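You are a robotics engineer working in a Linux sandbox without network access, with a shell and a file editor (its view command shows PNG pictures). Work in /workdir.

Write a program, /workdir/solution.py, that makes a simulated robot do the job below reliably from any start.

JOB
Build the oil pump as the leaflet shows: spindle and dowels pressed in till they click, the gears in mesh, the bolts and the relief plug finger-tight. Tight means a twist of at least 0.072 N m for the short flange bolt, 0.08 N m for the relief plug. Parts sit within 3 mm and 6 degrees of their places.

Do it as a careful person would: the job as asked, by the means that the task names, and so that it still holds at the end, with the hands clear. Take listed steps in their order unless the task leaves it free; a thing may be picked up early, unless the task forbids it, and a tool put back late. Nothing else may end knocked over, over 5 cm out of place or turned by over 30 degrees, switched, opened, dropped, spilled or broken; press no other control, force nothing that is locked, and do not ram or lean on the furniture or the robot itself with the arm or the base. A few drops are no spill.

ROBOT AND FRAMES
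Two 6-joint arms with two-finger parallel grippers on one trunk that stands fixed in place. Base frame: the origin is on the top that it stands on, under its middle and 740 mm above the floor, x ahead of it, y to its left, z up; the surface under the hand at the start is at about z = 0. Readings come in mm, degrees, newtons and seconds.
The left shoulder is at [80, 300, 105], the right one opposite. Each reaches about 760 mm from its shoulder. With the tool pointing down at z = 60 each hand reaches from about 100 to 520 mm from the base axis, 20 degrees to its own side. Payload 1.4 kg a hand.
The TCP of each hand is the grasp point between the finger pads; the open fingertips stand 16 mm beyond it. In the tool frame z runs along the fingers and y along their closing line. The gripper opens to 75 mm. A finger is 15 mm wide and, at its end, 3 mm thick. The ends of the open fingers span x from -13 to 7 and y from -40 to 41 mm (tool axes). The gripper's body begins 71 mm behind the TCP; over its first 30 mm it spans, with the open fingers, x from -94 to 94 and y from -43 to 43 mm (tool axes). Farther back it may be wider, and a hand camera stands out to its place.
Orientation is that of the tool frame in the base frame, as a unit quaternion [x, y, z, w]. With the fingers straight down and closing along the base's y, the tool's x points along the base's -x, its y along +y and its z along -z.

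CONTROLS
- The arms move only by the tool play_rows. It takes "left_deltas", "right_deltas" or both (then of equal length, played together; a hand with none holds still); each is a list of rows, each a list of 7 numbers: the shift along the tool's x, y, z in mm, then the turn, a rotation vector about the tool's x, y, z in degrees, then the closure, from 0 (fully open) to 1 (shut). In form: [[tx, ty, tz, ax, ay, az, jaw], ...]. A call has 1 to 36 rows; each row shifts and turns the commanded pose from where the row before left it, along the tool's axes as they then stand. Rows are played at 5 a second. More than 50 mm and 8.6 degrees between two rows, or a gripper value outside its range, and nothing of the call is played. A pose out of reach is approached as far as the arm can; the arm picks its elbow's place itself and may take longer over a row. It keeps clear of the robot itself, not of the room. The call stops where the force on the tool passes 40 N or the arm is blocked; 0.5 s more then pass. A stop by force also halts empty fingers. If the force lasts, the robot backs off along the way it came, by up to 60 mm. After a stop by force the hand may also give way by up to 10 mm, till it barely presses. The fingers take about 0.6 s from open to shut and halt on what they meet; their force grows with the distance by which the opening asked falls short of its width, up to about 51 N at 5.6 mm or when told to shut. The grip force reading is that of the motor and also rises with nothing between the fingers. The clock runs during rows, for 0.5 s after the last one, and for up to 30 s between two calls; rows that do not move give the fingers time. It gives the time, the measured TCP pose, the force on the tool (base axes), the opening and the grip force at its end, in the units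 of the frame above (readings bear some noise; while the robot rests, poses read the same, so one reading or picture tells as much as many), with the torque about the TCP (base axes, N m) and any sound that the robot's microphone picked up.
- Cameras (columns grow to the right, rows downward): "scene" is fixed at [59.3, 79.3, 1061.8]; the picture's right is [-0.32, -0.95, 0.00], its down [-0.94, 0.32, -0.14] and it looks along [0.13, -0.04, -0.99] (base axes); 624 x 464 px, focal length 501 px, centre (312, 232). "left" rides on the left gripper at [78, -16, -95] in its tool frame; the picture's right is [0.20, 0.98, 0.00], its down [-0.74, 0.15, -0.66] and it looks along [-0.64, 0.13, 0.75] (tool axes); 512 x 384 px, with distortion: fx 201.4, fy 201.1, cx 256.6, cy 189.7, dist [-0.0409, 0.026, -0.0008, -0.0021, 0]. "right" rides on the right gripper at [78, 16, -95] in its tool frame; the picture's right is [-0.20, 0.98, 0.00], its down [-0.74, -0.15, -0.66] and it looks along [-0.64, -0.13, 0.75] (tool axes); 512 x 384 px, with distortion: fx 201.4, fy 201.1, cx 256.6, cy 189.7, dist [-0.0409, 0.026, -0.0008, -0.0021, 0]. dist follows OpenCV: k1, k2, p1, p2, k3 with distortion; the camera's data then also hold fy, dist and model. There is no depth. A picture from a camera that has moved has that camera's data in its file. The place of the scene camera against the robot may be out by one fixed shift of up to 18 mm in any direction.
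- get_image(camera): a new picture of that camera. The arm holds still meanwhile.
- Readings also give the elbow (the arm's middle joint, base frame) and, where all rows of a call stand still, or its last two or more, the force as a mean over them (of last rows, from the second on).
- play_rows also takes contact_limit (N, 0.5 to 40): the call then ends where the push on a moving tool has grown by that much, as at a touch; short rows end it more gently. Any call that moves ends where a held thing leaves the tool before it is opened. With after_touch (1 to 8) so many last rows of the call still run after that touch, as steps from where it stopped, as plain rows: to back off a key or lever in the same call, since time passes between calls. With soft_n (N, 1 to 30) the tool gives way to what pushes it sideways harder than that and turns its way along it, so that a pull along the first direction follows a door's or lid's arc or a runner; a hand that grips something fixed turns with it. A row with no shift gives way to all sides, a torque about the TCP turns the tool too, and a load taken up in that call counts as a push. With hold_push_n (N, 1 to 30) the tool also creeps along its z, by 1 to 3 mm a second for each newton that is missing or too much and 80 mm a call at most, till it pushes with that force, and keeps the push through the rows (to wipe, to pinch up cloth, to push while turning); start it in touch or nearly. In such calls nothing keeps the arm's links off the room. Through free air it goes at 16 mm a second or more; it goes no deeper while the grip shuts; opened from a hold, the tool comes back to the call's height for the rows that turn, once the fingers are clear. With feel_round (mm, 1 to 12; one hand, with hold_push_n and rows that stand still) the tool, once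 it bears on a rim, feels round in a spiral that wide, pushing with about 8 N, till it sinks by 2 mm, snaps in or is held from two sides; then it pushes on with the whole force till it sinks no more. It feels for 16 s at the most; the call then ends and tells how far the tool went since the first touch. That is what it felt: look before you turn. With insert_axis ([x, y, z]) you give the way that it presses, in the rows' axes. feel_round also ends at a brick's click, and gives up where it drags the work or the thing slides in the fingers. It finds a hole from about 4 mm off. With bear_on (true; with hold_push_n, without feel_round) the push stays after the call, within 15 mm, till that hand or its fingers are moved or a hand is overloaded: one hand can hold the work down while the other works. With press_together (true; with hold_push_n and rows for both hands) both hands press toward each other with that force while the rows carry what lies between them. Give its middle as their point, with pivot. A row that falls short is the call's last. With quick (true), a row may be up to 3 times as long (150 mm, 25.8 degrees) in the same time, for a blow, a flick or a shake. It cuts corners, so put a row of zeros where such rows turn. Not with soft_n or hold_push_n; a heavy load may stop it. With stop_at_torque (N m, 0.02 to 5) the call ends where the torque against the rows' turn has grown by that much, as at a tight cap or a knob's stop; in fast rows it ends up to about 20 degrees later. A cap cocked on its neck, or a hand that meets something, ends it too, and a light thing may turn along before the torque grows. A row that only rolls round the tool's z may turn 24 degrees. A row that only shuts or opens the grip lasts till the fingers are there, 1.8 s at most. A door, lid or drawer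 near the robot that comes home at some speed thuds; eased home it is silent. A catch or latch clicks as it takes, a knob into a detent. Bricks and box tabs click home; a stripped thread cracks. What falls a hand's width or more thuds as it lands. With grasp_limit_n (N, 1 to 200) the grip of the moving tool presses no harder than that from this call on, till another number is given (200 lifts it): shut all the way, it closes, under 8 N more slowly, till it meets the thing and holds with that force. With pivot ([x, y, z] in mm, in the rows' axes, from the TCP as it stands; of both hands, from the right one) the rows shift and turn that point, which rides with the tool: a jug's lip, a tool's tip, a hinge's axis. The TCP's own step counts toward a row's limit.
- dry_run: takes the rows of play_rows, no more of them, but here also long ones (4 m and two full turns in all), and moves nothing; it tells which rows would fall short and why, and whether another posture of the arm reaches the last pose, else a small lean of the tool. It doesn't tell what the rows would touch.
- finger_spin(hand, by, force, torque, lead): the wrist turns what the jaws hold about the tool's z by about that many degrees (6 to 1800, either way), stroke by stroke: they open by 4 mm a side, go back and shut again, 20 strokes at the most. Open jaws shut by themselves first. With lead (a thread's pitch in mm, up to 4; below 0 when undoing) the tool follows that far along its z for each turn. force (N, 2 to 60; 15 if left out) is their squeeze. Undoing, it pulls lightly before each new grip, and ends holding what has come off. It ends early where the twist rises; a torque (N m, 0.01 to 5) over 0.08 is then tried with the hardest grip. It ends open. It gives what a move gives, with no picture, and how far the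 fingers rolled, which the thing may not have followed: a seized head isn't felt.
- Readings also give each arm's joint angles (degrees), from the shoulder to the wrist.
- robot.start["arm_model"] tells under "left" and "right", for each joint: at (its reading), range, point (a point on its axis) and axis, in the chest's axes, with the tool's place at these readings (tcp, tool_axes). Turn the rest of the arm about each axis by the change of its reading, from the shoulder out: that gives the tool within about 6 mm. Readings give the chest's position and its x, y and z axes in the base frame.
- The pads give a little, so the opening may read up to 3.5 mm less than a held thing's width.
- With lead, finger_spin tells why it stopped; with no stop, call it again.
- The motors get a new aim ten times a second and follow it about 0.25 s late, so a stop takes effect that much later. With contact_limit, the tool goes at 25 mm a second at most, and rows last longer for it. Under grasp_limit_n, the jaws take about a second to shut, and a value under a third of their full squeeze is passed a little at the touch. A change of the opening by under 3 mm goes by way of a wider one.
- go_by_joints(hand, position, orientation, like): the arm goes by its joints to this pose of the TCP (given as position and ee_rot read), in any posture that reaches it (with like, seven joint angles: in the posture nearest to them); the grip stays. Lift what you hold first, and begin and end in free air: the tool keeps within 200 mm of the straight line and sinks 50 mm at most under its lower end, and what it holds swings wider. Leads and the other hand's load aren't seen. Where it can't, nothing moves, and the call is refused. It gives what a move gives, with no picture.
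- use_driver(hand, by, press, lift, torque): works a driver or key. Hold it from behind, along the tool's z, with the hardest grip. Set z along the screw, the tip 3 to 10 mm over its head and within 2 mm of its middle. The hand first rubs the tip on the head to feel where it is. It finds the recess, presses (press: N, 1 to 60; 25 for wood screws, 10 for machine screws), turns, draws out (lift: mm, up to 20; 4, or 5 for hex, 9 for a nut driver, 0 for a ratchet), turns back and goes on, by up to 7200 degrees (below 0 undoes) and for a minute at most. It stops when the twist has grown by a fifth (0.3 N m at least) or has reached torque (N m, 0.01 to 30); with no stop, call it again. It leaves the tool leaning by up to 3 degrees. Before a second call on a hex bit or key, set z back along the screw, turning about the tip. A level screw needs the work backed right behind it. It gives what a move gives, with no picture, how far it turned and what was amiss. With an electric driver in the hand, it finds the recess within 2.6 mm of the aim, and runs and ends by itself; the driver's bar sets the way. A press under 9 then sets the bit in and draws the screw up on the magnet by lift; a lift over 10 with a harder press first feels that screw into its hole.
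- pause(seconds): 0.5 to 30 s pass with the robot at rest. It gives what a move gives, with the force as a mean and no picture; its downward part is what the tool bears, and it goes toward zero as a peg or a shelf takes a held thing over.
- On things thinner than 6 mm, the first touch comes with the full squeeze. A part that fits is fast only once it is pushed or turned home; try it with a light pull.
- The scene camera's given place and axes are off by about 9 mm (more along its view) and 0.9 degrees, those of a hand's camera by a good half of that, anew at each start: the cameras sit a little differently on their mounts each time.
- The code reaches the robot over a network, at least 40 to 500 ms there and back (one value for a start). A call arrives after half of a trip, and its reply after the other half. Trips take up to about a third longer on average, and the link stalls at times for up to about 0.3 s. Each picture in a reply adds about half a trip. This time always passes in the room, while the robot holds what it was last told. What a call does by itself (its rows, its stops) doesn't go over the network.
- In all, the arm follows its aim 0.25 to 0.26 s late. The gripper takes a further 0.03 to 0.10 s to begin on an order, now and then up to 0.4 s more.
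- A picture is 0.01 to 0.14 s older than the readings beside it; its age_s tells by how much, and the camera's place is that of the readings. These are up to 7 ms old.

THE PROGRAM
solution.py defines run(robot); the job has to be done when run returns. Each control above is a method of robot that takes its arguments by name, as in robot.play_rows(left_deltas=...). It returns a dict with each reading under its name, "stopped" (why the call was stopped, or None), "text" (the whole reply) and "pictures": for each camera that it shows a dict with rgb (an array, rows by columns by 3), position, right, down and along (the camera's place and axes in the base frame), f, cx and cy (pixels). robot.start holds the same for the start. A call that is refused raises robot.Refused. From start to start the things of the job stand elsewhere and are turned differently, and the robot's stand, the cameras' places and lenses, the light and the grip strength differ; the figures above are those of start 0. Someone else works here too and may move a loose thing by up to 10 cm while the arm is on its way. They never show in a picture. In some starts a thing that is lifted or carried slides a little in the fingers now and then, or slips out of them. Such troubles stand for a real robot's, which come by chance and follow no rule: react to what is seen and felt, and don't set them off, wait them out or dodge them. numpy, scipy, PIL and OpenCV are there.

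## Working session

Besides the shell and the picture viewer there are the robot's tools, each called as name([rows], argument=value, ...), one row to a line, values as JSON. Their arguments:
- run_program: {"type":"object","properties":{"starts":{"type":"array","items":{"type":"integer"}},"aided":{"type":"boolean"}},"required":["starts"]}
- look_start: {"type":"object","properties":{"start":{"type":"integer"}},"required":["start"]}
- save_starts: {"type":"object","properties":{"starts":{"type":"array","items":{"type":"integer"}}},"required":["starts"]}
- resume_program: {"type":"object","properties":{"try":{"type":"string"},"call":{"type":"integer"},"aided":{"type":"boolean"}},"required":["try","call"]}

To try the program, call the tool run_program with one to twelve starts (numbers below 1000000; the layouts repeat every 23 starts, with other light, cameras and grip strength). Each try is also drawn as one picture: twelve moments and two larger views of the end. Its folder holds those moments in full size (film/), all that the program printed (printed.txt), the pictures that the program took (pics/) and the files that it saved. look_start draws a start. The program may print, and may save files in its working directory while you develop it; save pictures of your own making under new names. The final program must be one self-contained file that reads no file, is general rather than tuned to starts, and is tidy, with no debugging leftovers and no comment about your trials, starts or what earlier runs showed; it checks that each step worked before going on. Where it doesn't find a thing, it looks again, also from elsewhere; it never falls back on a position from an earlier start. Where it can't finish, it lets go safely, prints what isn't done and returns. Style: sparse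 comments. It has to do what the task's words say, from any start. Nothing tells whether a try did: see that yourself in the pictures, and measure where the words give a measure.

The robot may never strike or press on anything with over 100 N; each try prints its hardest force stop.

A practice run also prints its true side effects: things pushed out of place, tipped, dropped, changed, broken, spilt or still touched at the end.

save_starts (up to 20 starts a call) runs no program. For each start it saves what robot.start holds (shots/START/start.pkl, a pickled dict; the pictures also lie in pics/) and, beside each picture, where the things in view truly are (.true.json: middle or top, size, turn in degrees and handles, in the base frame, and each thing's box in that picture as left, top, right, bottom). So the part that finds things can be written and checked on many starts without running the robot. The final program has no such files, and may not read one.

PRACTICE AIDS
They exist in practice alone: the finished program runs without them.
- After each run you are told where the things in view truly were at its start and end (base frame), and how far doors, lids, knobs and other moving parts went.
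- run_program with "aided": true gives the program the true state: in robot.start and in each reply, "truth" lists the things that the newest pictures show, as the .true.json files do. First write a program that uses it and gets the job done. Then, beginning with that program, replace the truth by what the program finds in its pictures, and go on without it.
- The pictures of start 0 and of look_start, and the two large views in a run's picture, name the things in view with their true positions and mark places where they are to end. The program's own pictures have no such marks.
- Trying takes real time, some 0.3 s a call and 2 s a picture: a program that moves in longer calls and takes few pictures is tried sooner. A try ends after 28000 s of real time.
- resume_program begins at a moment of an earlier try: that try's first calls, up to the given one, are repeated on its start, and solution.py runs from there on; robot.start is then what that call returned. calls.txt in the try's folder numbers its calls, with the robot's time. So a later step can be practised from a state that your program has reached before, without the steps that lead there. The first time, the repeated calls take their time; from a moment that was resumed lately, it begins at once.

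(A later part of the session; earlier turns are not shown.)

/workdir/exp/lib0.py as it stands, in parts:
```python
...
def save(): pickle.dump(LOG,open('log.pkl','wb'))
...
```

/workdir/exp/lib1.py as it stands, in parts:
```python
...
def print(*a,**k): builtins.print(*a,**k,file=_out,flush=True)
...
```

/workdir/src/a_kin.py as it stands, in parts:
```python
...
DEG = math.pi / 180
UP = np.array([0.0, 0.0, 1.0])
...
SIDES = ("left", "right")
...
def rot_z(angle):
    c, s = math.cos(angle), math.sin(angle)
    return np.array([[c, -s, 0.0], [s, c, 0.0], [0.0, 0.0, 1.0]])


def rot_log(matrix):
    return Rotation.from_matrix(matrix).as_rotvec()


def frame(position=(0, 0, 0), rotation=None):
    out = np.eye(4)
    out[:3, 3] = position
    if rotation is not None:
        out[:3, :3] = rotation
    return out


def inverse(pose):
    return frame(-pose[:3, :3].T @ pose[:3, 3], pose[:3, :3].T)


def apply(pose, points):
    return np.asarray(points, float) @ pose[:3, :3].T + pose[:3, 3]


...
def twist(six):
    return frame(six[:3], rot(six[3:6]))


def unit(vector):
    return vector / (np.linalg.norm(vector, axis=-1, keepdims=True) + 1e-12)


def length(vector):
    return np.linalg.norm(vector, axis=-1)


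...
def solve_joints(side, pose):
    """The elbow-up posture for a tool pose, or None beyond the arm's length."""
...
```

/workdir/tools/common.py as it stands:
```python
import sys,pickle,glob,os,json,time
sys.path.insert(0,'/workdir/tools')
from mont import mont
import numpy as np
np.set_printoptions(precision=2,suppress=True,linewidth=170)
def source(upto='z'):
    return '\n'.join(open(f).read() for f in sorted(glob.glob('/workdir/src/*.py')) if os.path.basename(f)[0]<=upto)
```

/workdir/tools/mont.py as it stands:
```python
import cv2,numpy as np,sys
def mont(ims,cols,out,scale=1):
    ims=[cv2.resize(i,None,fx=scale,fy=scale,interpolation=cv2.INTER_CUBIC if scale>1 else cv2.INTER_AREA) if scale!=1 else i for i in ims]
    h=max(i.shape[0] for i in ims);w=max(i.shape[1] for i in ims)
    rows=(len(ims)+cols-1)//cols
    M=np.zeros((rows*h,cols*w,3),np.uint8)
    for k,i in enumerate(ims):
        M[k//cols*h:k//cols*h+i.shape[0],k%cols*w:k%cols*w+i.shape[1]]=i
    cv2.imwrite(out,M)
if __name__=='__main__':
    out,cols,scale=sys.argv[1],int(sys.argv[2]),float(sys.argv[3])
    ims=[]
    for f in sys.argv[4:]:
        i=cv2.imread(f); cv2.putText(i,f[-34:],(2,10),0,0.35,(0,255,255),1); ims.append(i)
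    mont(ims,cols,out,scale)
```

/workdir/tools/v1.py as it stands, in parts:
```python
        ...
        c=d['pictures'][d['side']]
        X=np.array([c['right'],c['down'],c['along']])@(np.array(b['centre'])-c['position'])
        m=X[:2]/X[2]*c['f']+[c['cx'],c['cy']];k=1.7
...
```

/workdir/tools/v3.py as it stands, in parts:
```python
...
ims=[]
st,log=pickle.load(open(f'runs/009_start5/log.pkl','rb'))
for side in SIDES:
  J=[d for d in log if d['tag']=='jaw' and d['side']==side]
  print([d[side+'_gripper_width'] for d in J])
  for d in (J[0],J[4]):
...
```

View /workdir/v/a.png

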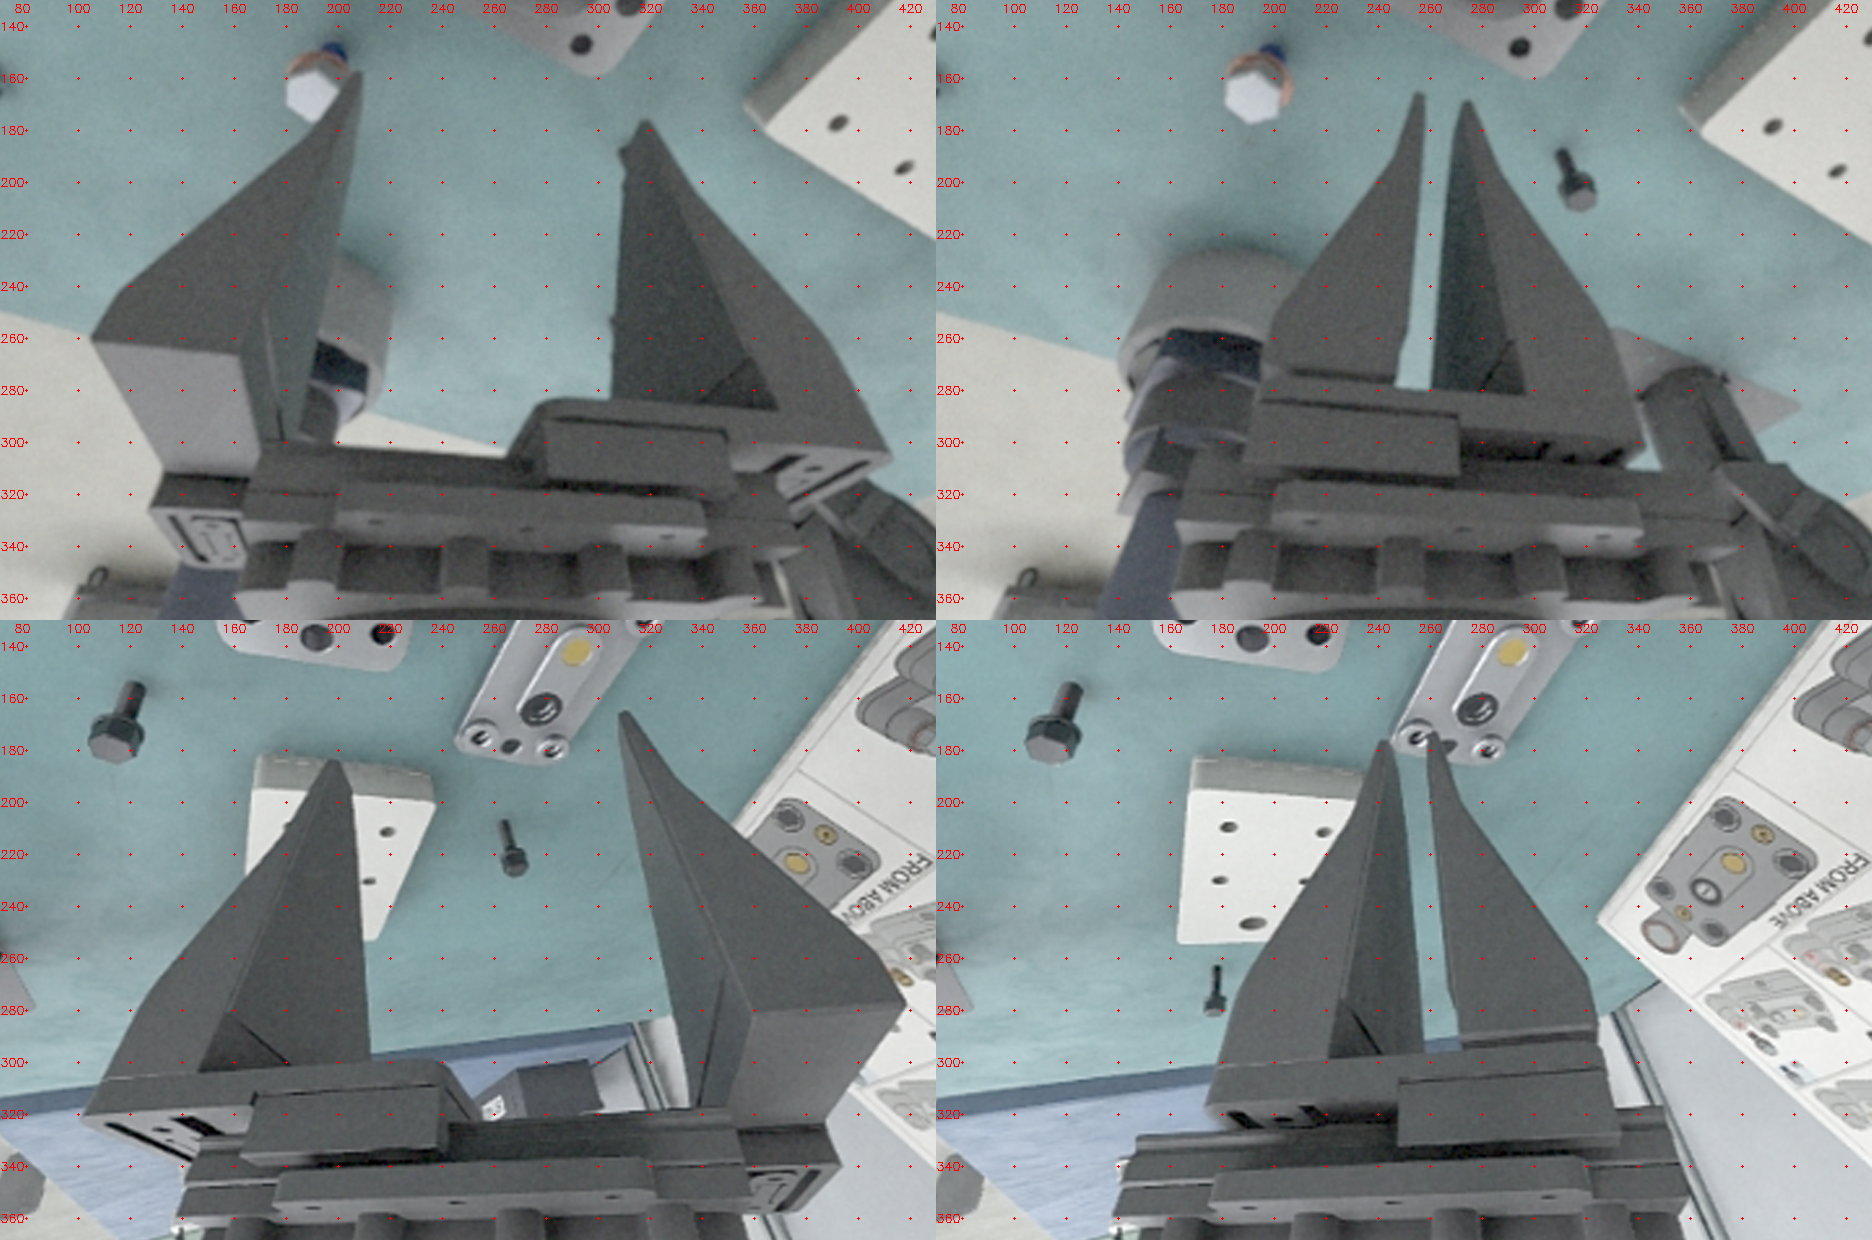

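```bash
cd /workdir; cat > src/c_view.py <<'E'


# ---------------------------------------------------------------- pictures

DARK, SOLID, BRASS, BRIGHT, ANY = range(5)  # what lies on the inner side of an edge


def nominal_mount(side):
    position = np.array([77.9, -16.1 if side == "left" else 16.1, -95.3])
    along = unit(np.r_[unit(-position[:2]) * 0.6569, 0.7540])
    right = unit(np.cross(UP, -along))
    return frame(position, np.column_stack([right, np.cross(along, right), along]))


class View:
    """One picture with its lens, its read pose and the channels that tell parts from the mat."""

    def __init__(self, camera, picture, opening=0.0):
        self.camera, self.opening = camera, opening
        self.focal = np.array([picture["f"], picture.get("fy", picture["f"])])
        self.centre = np.array([picture["cx"], picture["cy"]]) - 0.5
        self.dist = np.array(picture.get("dist", np.zeros(5)), float)
        axes = np.column_stack([picture["right"], picture["down"], picture["along"]])
        self.pose = self.read_pose = frame(picture["position"], Rotation.from_matrix(axes).as_matrix())
        self.joints = None
        if camera in SIDES:
            self.joints = solve_joints(camera, self.read_pose @ inverse(nominal_mount(camera)))
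        rgb = cv2.GaussianBlur(np.asarray(picture["rgb"], np.float32), (0, 0), 0.6)
        self.size = rgb.shape[1::-1]
        self.free = np.ones(rgb.shape[:2], np.uint8)
        logs = np.log(rgb + 12)
        red, blue, grey = logs[..., 0] - logs[..., 1], logs[..., 2] - logs[..., 1], rgb.mean(2)
        r, b, g = red[::4, ::4], blue[::4, ::4], grey[::4, ::4]
        plain = (abs(b) < 0.3) & (g > 30)
        neutral = np.median(red[345:, 200:310]) if camera in SIDES else np.percentile(r[plain], 88)
        mat = plain & (r < neutral - 0.2)
        mat_red, mat_blue, self.mat_grey = neutral - 0.32, 0.0, 110.0
        if mat.sum() > 100:
            mat_red, mat_blue, self.mat_grey = (float(np.median(c[mat])) for c in (r, b, g))
        self.colour = np.dstack([grey, 1.5 * (rgb[..., 0] - rgb[..., 1]), 0.8 * (rgb[..., 2] - rgb[..., 1])])
        self.cues = np.dstack([np.log((self.mat_grey + 12) / (grey + 12)),
                               (red - mat_red) / (neutral - mat_red), mat_blue - blue]).astype(np.float32)

    def pixels(self, points):
        """Pixels of points given in the camera's frame."""
        depth = np.maximum(points[..., 2], 1.0)
        x, y = np.clip(points[..., 0] / depth, -3, 3), np.clip(points[..., 1] / depth, -3, 3)
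        k1, k2, p1, p2, k3 = self.dist
        r2 = x * x + y * y
        gain = 1 + r2 * (k1 + r2 * (k2 + r2 * k3))
        bent = [x * gain + 2 * p1 * x * y + p2 * (r2 + 2 * x * x), y * gain + p1 * (r2 + 2 * y * y) + 2 * p2 * x * y]
        return np.stack(bent, -1) * self.focal + self.centre

    def project(self, points):
        return self.pixels(apply(inverse(self.pose), points))

    def rays(self, pixels):
        """Directions in the camera's frame."""
        goal = np.asarray(pixels, float)
        ray = np.concatenate([(goal - self.centre) / self.focal, np.ones(goal.shape[:-1] + (1,))], -1)
        for _ in range(5):
            ray[..., :2] += (goal - self.pixels(ray)) / self.focal
        return unit(ray)

    def on_plane(self, pixels, height):
        rays, eye = self.rays(pixels) @ self.pose[:3, :3].T, self.pose[:3, 3]
        return eye + rays * (height - eye[2]) / np.minimum(rays[..., 2:], -1e-3)

    def sees(self, pixels, border=3):
        inside = ((pixels > border) & (pixels < np.subtract(self.size, border + 1))).all(-1)
        at = np.where(inside[..., None], np.rint(pixels), 0).astype(int)
        return inside & (self.free[at[..., 1], at[..., 0]] > 0)


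def sample(image, pixels):
    return cv2.remap(image, np.asarray(pixels, np.float32), None, cv2.INTER_LINEAR, borderMode=cv2.BORDER_REPLICATE)


def edge_contrast(inner, outer, kinds):
    """How well the cues on both sides of edges agree with the kinds of those edges; 1 is clear."""
    step = inner - outer
    table = np.array([[5, 0, 0], [0, 3, 0], [0, 0, 3], [-5, 0, 0], [0, 0, 0.0]])
    return np.where(kinds == ANY, length(step * [4, 2.5, 3]), (step * table[kinds]).sum(-1))


def find_edges(view, pixels, normals, kinds, reach):
    """Offsets along the normals to the best matching edges, and how far each can be trusted."""
    steps = np.arange(-reach - 2, reach + 2.01, 0.5)
    line = pixels[:, None] + steps[None, :, None] * normals[:, None]
    colour, cues = sample(view.colour, line), sample(view.cues, line)
    slope = length(colour[:, 5:-1] + colour[:, 4:-2] - colour[:, 2:-4] - colour[:, 1:-5])
    agree = np.clip(edge_contrast(cues[:, 1:-7], cues[:, 7:-1], kinds[:, None]), 0, 1)
    before, here, after = slope[:, :-2], slope[:, 1:-1], slope[:, 2:]
    steps = steps[4:-4]
    score = np.sqrt(here) * agree * (here >= before) * (here > after) * np.exp(-0.6 * (steps / reach) ** 2)
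    at = np.arange(len(pixels)), score.argmax(1)
    bend = np.minimum(before[at] - 2 * here[at] + after[at], -1e-3)
    offset = steps[at[1]] + np.clip(0.25 * (before[at] - after[at]) / bend, -0.3, 0.3)
    trust = np.clip(here[at] / 25, 0, 1) * np.clip(2 * agree[at] - 0.6, 0, 1) * (score[at] > 0)
    return offset, trust


class Edges:
    """Points on the edges of a thing, with their outward normals and kinds."""

    def __init__(self, points, normals, kinds):
        self.points, self.normals = np.asarray(points, float), np.asarray(normals, float)
        self.kinds = np.broadcast_to(kinds, len(self.points))

    def __add__(self, other):
        return Edges(np.vstack([self.points, other.points]), np.vstack([self.normals, other.normals]),
                     np.r_[self.kinds, other.kinds])

    def __getitem__(self, keep):
        return Edges(self.points[keep], self.normals[keep], self.kinds[keep])

    def moved(self, pose):
        return Edges(apply(pose, self.points), self.normals @ pose[:3, :3].T, self.kinds)

    def in_picture(self, view, pose, tangents=None):
        """Pixels and outward picture normals; the pose leads into the camera's frame."""
        tangents = np.cross(UP, self.normals) if tangents is None else tangents
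        pixels, ahead, out = view.pixels(apply(pose, self.points + 0.2 * np.stack([0 * tangents, tangents, self.normals])))
        across = unit((ahead - pixels)[:, ::-1] * [1, -1])
        return pixels, across * np.where(((out - pixels) * across).sum(1) < 0, -1, 1)[:, None]


def ring(x, y, z, radius, kind, spacing=1.6):
    angles = np.linspace(0, 2 * math.pi, max(12, int(2 * math.pi * radius / spacing)), endpoint=False)
    normals = np.column_stack([np.cos(angles), np.sin(angles), 0 * angles])
    return Edges([x, y, z] + radius * normals, normals, kind)


def rounded_rim(half_x, half_y, z, corner, kind, spacing=3.0):
    points, normals = [], []
    for k in range(4):
        turn = rot_z(k * math.pi / 2)
        a, b = (half_x, half_y) if k % 2 == 0 else (half_y, half_x)
        for y in np.linspace(corner - b, b - corner, int(2 * (b - corner) / spacing)):
            points.append(turn @ [a, y, z])
            normals.append(turn[:, 0])
        for angle in np.array([22.5, 45, 67.5]) * DEG:
            normals.append(turn @ [math.cos(angle), math.sin(angle), 0])
            points.append(turn @ [a - corner, b - corner, z] + corner * normals[-1])
    return Edges(points, normals, kind)
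E
python3 - <<'E'
import sys;sys.path.insert(0,'tools')
from common import *
exec(source())
np.set_printoptions(precision=4)
for side in SIDES:
  o=[]
  for s in (0,10,18,5):
    st,log=pickle.load(open(f'runs/009_start{s}/log.pkl','rb'))
    for d in log:
        if d['side']==side and d['tag']!='scene':
            v=View(side,d['pictures'][side])
            T=frame(d[side+'_position'],Rotation.from_quat(d[side+'_ee_rot']).as_matrix())
            M=inverse(T)@v.read_pose
            o.append(np.r_[M[:3,3],rot_log(M[:3,:3]@nominal_mount(side)[:3,:3].T)/DEG])
  print(np.median(o,0),np.std(o,0))
t=time.time();View(side,log[-2]['pictures'][side]);print(time.time()-t)
# holders, rectified from scene pictures and aligned
acc={}
for s in range(80):
    d=pickle.load(open(f'shots/{s}/start.pkl','rb'));v=View('scene',d['pictures']['scene'])
    for t in json.load(open(f'shots/{s}/pics/000_scene.true.json'))['things']:
        if 'holder' not in t['name']: continue
        T=frame([*t['centre'][:2],t['size'][2]],rot_z(t['yaw']*DEG))
        g=np.stack(np.meshgrid(np.arange(-130,130.),-np.arange(-110,110.),[0.]),-1)[:,:,0]
        im=sample(v.colour[...,0].copy(),v.project(apply(T,g)))
        tp=((abs(g[...,0])<=t['size'][0]/2)&(abs(g[...,1])<=t['size'][1]/2)).astype(np.float32)[50:-50,50:-50]
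        r=cv2.matchTemplate(im,tp,cv2.TM_CCOEFF_NORMED);_,m,_,l=cv2.minMaxLoc(r)
        if m>0.85: acc.setdefault(t['name'],[]).append(im[l[1]:l[1]+120,l[0]:l[0]+160])
for k,a in acc.items():
    im=np.mean(a,0);lab,n=ndimage.label(im<0.8*np.median(im[40:80,40:120]))
    print(k,len(a),[(np.round(np.array(ndimage.center_of_mass(lab==i))[::-1]*[1,-1]-[80,-60],1),round(((lab==i).sum()/3.14)**.5,1)) for i in range(2,n+1)])
E
```

```text
[ 77.974  -16.011  -94.6206  -0.0276   0.0007   0.0114] [0.545  0.4914 0.2078 0.0873 0.0864 0.0725]
[ 77.9665  16.0839 -95.5051   0.02    -0.0026   0.0412] [0.3051 0.3147 0.2159 0.0873 0.0803 0.0736]
0.007227182388305664
short bolt holder 39 [(array([-46.2,  24. ]), np.float64(4.5)), (array([ 0. , 23.9]), np.float64(4.6)), (array([48.4,  0.6]), np.float64(8.9)), (array([-46.3, -22.3]), np.float64(4.6)), (array([  0. , -22.2]), np.float64(4.5))]
pump parts holder 45 [(array([-46.6,  23.7]), np.float64(6.7)), (array([46.2, 23.8]), np.float64(6.5)), (array([ 46.3, -24.7]), np.float64(8.3)), (array([-46.6, -24.8]), np.float64(5.6)), (array([ -0.1, -24.8]), np.float64(5.5))]
```

```bash
cd /workdir; python3 - <<'E'
s=open('src/c_view.py').read()
s=s.replace('''np.array([77.9, -16.1 if side == "left" else 16.1, -95.3])''','''np.array([78, -16, -94.6] if side == "left" else [78, 16, -95.5])''')
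s+='''

def fit_edges(looks, spread, reaches=(5, 3, 2, 1.5), start=None):
    """Moves a thing so that its edges meet those in the pictures.

    Each look is a view, the thing's expected pose in that camera's frame, its edges and their
    tangents. Gives the move, its information matrix and the share of the edges that was found."""
    move = np.zeros(6) if start is None else np.array(start, float)
    prior = np.linalg.inv(spread) if np.ndim(spread) == 2 else np.diag(1 / np.square(spread))
    information, found = np.zeros((6, 6)), 0.0
    for reach in reaches:
        slopes, offsets, trusts = [], [], []
        for view, pose, edges, tangents in looks:
            pose = pose @ twist(move)
            pixels, normals = edges.in_picture(view, pose, tangents)
            seen = view.sees(pixels)
            if not seen.any():
                continue
            offset, trust = find_edges(view, pixels[seen], normals[seen], edges.kinds[seen], reach)
            points = edges.points[seen]
            nudged = view.pixels(apply(pose, points + 0.1 * np.eye(3)[:, None]))
            slope = ((nudged - pixels[seen]) * normals[seen]).sum(-1).T / 0.1
            slopes.append(np.hstack([slope, np.cross(points, slope)]))
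            offsets.append(offset)
            trusts.append(trust)
        if sum(map(len, offsets)) < 10:
            return move, np.zeros((6, 6)), 0.0
        slope, offset, trust = np.vstack(slopes), np.concatenate(offsets), np.concatenate(trusts)
        step = np.zeros(6)
        for scale in (reach, 0.6 * reach, 0.35 * reach, 0.3 * reach):
            weight = trust / (1 + ((offset - slope @ step) / scale) ** 2) ** 1.5
            information = slope.T @ (slope * weight[:, None])
            step = np.linalg.solve(information + prior, slope.T @ (weight * offset) - prior @ move)
        total = twist(move) @ twist(step)
        move = np.r_[total[:3, 3], rot_log(total[:3, :3])]
        found = float(np.mean((trust > 0.2) & (abs(offset - slope @ step) < 0.7)))
    return move, information, found


def best_shift(view, pixels, normals, kinds, span, stride=1.5):
    """The shift of projected edges in the picture at which they fit best, and its score."""
    steps = np.arange(-span, span + 0.1, stride)
    shifts = np.stack(np.meshgrid(steps, steps), -1).reshape(-1, 1, 2)
    pick = slice(None, None, 1 + len(pixels) // 160)
    at, out = pixels[pick] + shifts, 1.5 * normals[pick]
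    agree = np.clip(edge_contrast(sample(view.cues, at - out), sample(view.cues, at + out), kinds[pick]), -0.5, 1)
    score = np.where(view.sees(at), agree, 0.2).mean(1)
    best = np.argmax(score - 0.05 * (length(shifts[:, 0]) / span) ** 2)
    return shifts[best, 0], float(score[best])


def move_for_shift(view, pose, points, shift, spread):
    """The most likely move of a thing that shifts its picture by so many pixels."""
    points = points[::1 + len(points) // 20]
    base = view.pixels(apply(pose, points))
    slope = np.column_stack([(view.pixels(apply(pose @ twist(e), points)) - base).ravel() for e in 1e-3 * np.eye(6)]) / 1e-3
    prior = np.linalg.inv(spread) if np.ndim(spread) == 2 else np.diag(1 / np.square(spread))
    weight = 1 / (len(points) * (0.5 + 0.08 * length(shift)) ** 2)
    return np.linalg.solve(weight * slope.T @ slope + prior, weight * slope.T @ np.tile(shift, len(points)))
'''
open('src/c_view.py','w').write(s)
E
cat > tools/fing.py <<'E'
from common import *
exec(source('c'))
st,log=pickle.load(open(f'runs/009_start5/log.pkl','rb'))
v=View('left',st['pictures']['left']);M=nominal_mount('left')
A=[[(105,260),(115,244),(187,183),(206.5,158),(209.5,157.5),(209,175),(192,262)],[(195,272),(200,252),(246,191),(254,166),(258,166),(257.5,183),(249,268)]]
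B=[[(409,300),(388,262),(337,202),(320,176),(316,176),(310.5,189),(305,283)],[(341,292),(329,255),(289,196),(276,169),(272,169),(269,182),(261,278)]]
V=np.zeros((2,7,3))
for f,(P,s) in enumerate(((A,-1),(B,1))):
    for i in range(7):
        r=optimize.least_squares(lambda x:np.r_[[v.pixels(apply(inverse(M),x+[0,s*w/2,0]))-P[j][i] for j,w in enumerate((75,10))]].ravel(),[0,0,0.])
        V[f,i]=r.x
print(V)
def fedges(V,side,w):
    P,N,T,I=[],[],[],[]
    for f,s in enumerate((-1,1)):
        for i,n in enumerate((5,16,12,3,7,14)):
            if f==0 and i>=4 and w<45: continue
            if f==1 and i>=4 and w<9: continue
            a,b=V[f,i],V[f,i+1];t=unit(b-a)
            nn=unit(np.cross(t,a-[78,-16,-95]))*s
            for u in (np.arange(n)+0.75)/(n+0.5):
                P.append(a+u*(b-a)+[0,s*w/2,0]);N.append(nn);T.append(t);I.append((f,i,u))
    m=[1,1 if side=='left' else -1,1]
    return Edges(np.array(P)*m,np.array(N)*m,ANY),np.array(T)*m,np.array(I)
groups=[]
for s in (0,10,18,5):
    st,log=pickle.load(open(f'runs/009_start{s}/log.pkl','rb'))
    for side in SIDES:
        ds=[d for d in log if d['side']==side and d['tag']=='jaw']+[d for d in log if d['side']==side and d['tag'] not in('jaw','scene')][::4]
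        groups.append((side,[View(side,d['pictures'][side],d[side+'_gripper_width']) for d in ds]))
for s in range(45):
    d=pickle.load(open(f'shots/{s}/start.pkl','rb'))
    for side in SIDES: groups.append((side,[View(side,d['pictures'][side],d[side+'_gripper_width'])]))
sp=np.array([3,3,3,.006,.006,.006])
def prior(side):
    M=nominal_mount(side);A=np.eye(6);A[:3,3:]=np.cross(M[:3,3],np.eye(3)).T
    return A@np.diag(sp**2)@A.T
moves=[]
for side,vs in groups:
    v=vs[0];e,T,_=fedges(V,side,v.opening);P=inverse(nominal_mount(side))
    px,n=e.in_picture(v,P,T)
    sh,sc=best_shift(v,px,n,np.full(len(px),DARK),20,1)
    moves.append(move_for_shift(v,P,e.points,sh,prior(side)))
for it in range(8):
    H=np.eye(42)*0.3;g=np.zeros(42);fs=[];rs=[]
    for k,(side,vs) in enumerate(groups):
        P=inverse(nominal_mount(side))
        moves[k],inf,f=fit_edges([(v,P,*fedges(V,side,v.opening)[:2]) for v in vs],prior(side),(4,2.5) if it<2 else (2,),moves[k]);fs.append(f)
        P=P@twist(moves[k]);Hk=np.zeros((48,48));gk=np.zeros(48)
        for v in vs:
            e,T,I=fedges(V,side,v.opening);px,n=e.in_picture(v,P,T);o,tr=find_edges(v,px,n,e.kinds,2.5 if it<3 else 1.5)
            sl=((v.pixels(apply(P,e.points+0.1*np.eye(3)[:,None]))-px)*n).sum(-1).T/0.1
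            J=np.zeros((len(o),2,7,3));m=[1,1 if side=='left' else -1,1];a=np.arange(len(o));fi,ii=I[:,0].astype(int),I[:,1].astype(int)
            J[a,fi,ii]=sl*m*(1-I[:,2:]);J[a,fi,ii+1]=sl*m*I[:,2:]
            J=np.hstack([J.reshape(-1,42),sl,np.cross(e.points,sl)]);w=tr/(1+(o/(1 if it<3 else .4))**2)*(1 if v.opening>70 else 4)*4
            Hk+=J.T@(J*w[:,None]);gk+=J.T@(w*o);rs+=list(o[tr>.3])
        pr=np.linalg.inv(prior(side));Hk[42:,42:]+=pr;gk[42:]-=pr@moves[k]
        S=Hk[:42,42:]@np.linalg.inv(Hk[42:,42:]);H+=Hk[:42,:42]-S@Hk[42:,:42];g+=gk[:42]-S@gk[42:]
    V+=np.linalg.solve(H,g).reshape(V.shape)
    print(it,np.mean(fs),np.sort(fs)[:5],np.median(np.abs(rs)))
print(repr(V))
E=[]
for (side,_),m in zip(groups,moves):
    D=inverse(nominal_mount(side))@inverse(twist(m))@nominal_mount(side);E.append(np.r_[D[:3,3],rot_log(D[:3,:3])/DEG])
print(np.mean(E,0),np.std(E,0));print(np.array(E[:8]))
np.save('V.npy',V)
ims=[]
for k in (0,1,2,3):
  for j in (0,4):
    side,vs=groups[k];v=vs[j];e,T,_=fedges(V,side,v.opening);px,n=e.in_picture(v,inverse(nominal_mount(side))@twist(moves[k]),T)
    im=cv2.cvtColor(cv2.resize((255*(v.colour[140:290,160:350,0]/255)**.6).astype(np.uint8),None,fx=2.4,fy=2.4),8)
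    for p in px: cv2.circle(im,tuple(((p+.5-[160,140])*2.4).astype(int)),1,(0,0,255),-1)
    ims.append(im)
mont(ims,4,'v/a.png')
E
time python3 tools/fing.py
```

```text
[[[  0.39 -19.07 -57.11]
  [  1.72 -18.69 -50.15]
  [  2.74  -1.42  -9.73]
  [ -0.06   3.53  20.97]
  [  2.38   5.84  18.35]
  [ -6.24   7.26  10.88]
  [-31.69   7.33 -36.92]]

 [[  0.58  30.73 -61.14]
  [ -0.11  30.82 -43.31]
  [ -1.23  16.23  -2.76]
  [  1.98   8.64  19.24]
  [  1.12   6.03  19.66]
  [-11.39   6.99  20.26]
  [-56.6   10.11 -30.78]]]
0 0.14493009679505328 [0.02 0.02 0.02 0.02 0.02] 0.8371886163949966
1 0.19394502440352357 [0.01 0.02 0.03 0.03 0.03] 0.5892965495586395
2 0.2024353601089559 [0.01 0.01 0.02 0.03 0.03] 0.5960236489772797
3 0.21306397802785837 [0.02 0.02 0.02 0.02 0.03] 0.3642471432685852
4 0.2235028514329709 [0.01 0.01 0.02 0.02 0.02] 0.3244592100381851
5 0.2309446195632249 [0.02 0.02 0.03 0.03 0.03] 0.28671687841415405
6 0.2392313650606441 [0.02 0.02 0.03 0.03 0.03] 0.28749506920576096
7 0.25332940193621306 [0.02 0.02 0.02 0.02 0.03] 0.27292105555534363
array([[[ -0.72, -16.95, -56.71],
        [  3.27, -14.93, -52.41],
        [  0.98,   1.72,  -7.35],
        [  1.22,   6.33,  18.27],
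        [  2.04,   9.2 ,  16.7 ],
        [ -8.61,   9.8 ,   9.42],
        [-25.3 ,  10.72, -40.03]],

       [[ -0.39,  33.68, -61.23],
        [ -2.32,  35.11, -41.84],
        [ -1.9 ,  17.91,  -2.36],
        [ -2.28,  13.48,  23.61],
        [  2.23,   6.85,  15.74],
        [-16.11,  11.19,  23.38],
        [-60.27,  13.6 , -27.26]]])
[ 0.75  0.12 -0.17 -0.01  0.   -0.03] [2.94 2.62 2.81 0.12 0.11 0.15]
[[ 0.9   4.03 -0.89 -0.21  0.19  0.14]
 [ 8.12 -6.75 -1.16  0.37  0.09 -0.19]
 [-1.5   3.43  0.7  -0.19 -0.16 -0.1 ]
 [ 5.85  2.35  6.37 -0.14  0.07  0.02]
 [-3.7  -4.67  1.73  0.07 -0.04  0.33]
 [ 2.74  2.75  9.17  0.    0.13 -0.08]
 [ 5.09  1.02  5.97 -0.15 -0.47  0.13]
 [-3.51  0.83 -3.65  0.25  0.45 -0.  ]]
real	0m12.916s
user	0m11.381s
sys	0m1.897s
```

View /workdir/v/a.png

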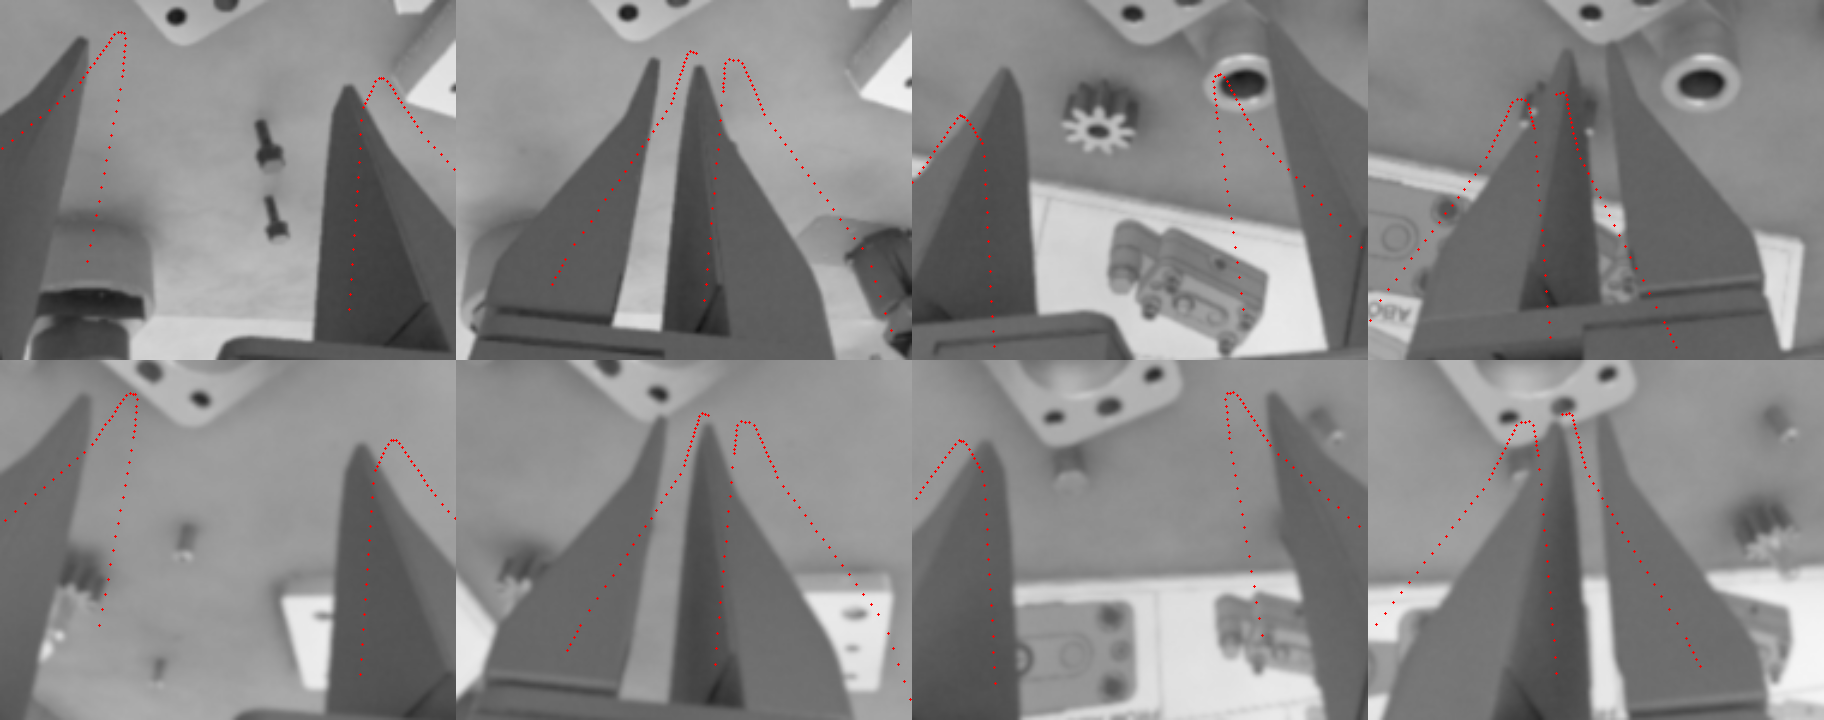

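```bash
cd /workdir; sed -i 's/^print(V)$/V-=[0,6.8,3]/; s/nn=unit(np.cross(t,a-\[78,-16,-95\]))\*s/nn=-unit(np.cross(t,a-[78,-16,-95]))*s/; s/^groups=\[\]/print(fedges(V,"left",75)[0].normals[[8,34,40]]);groups=[]/; s/range(8):/range(14):/' tools/fing.py; time python3 tools/fing.py
```

```text
[[ 0.31 -0.88  0.37]
 [ 0.8  -0.19  0.57]
 [ 0.17  0.98 -0.01]]
0 0.7076232052275101 [0.19 0.27 0.35 0.37 0.39] 0.34549130499362946
1 0.9131346495713294 [0.44 0.46 0.46 0.47 0.47] 0.12724196910858154
2 0.8974829697961055 [0.46 0.46 0.47 0.48 0.49] 0.11498584970831871
3 0.9337510832793156 [0.46 0.47 0.48 0.49 0.49] 0.11104368418455124
4 0.9368092266146224 [0.47 0.48 0.49 0.51 0.51] 0.10332579165697098
5 0.9388228975800846 [0.47 0.48 0.48 0.5  0.55] 0.10220292210578918
6 0.9431415841190277 [0.46 0.48 0.49 0.51 0.55] 0.1017962172627449
7 0.942716267793667 [0.46 0.48 0.49 0.51 0.55] 0.1023687869310379
8 0.9435817211875002 [0.47 0.48 0.49 0.5  0.55] 0.10304960235953331
9 0.9432008670914759 [0.47 0.48 0.48 0.49 0.54] 0.10215795785188675
10 0.9437453343910662 [0.47 0.48 0.48 0.53 0.56] 0.10263759642839432
11 0.9440811412284211 [0.48 0.49 0.49 0.52 0.55] 0.10213515907526016
12 0.9444614102951121 [0.48 0.48 0.49 0.53 0.55] 0.10195017978549004
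13 0.9443052074631022 [0.48 0.49 0.49 0.51 0.55] 0.1018904261291027
array([[[  5.77, -23.91, -61.17],
        [  5.88, -23.85, -53.73],
        [  5.73,  -6.26, -11.71],
        [  5.64,  -1.28,  15.9 ],
        [  3.97,   1.28,  17.35],
        [-12.2 ,   1.42,  10.01],
        [-46.44,  -0.6 , -31.13]],

       [[  4.06,  26.28, -64.18],
        [  5.44,  24.76, -48.56],
        [  5.86,   8.85, -11.7 ],
        [  5.83,   3.94,  15.45],
        [  4.49,   1.65,  16.06],
        [ -7.48,   1.34,  14.54],
        [-52.62,   3.61, -37.03]]])
[-0.11 -0.02 -0.   -0.   -0.04 -0.05] [2.95 3.13 5.7  0.2  0.16 0.28]
[[ 4.78  0.73 -6.98  0.17  0.32 -0.28]
 [ 0.99  4.28 -5.45 -0.07 -0.11 -0.23]
 [ 3.56  1.25 -1.15  0.46 -0.15 -0.24]
 [ 3.79 -0.77  4.88 -0.13 -0.28 -0.39]
 [-0.65 -4.73 -6.68 -0.39  0.21  0.11]
 [-0.63  2.8   6.92 -0.11  0.25 -0.2 ]
 [-3.58 -0.74 -6.27  0.08 -0.12  0.35]
 [ 1.94 -7.   -3.76 -0.11 -0.52 -0.2 ]]
real	0m20.254s
user	0m18.917s
sys	0m1.761s
```

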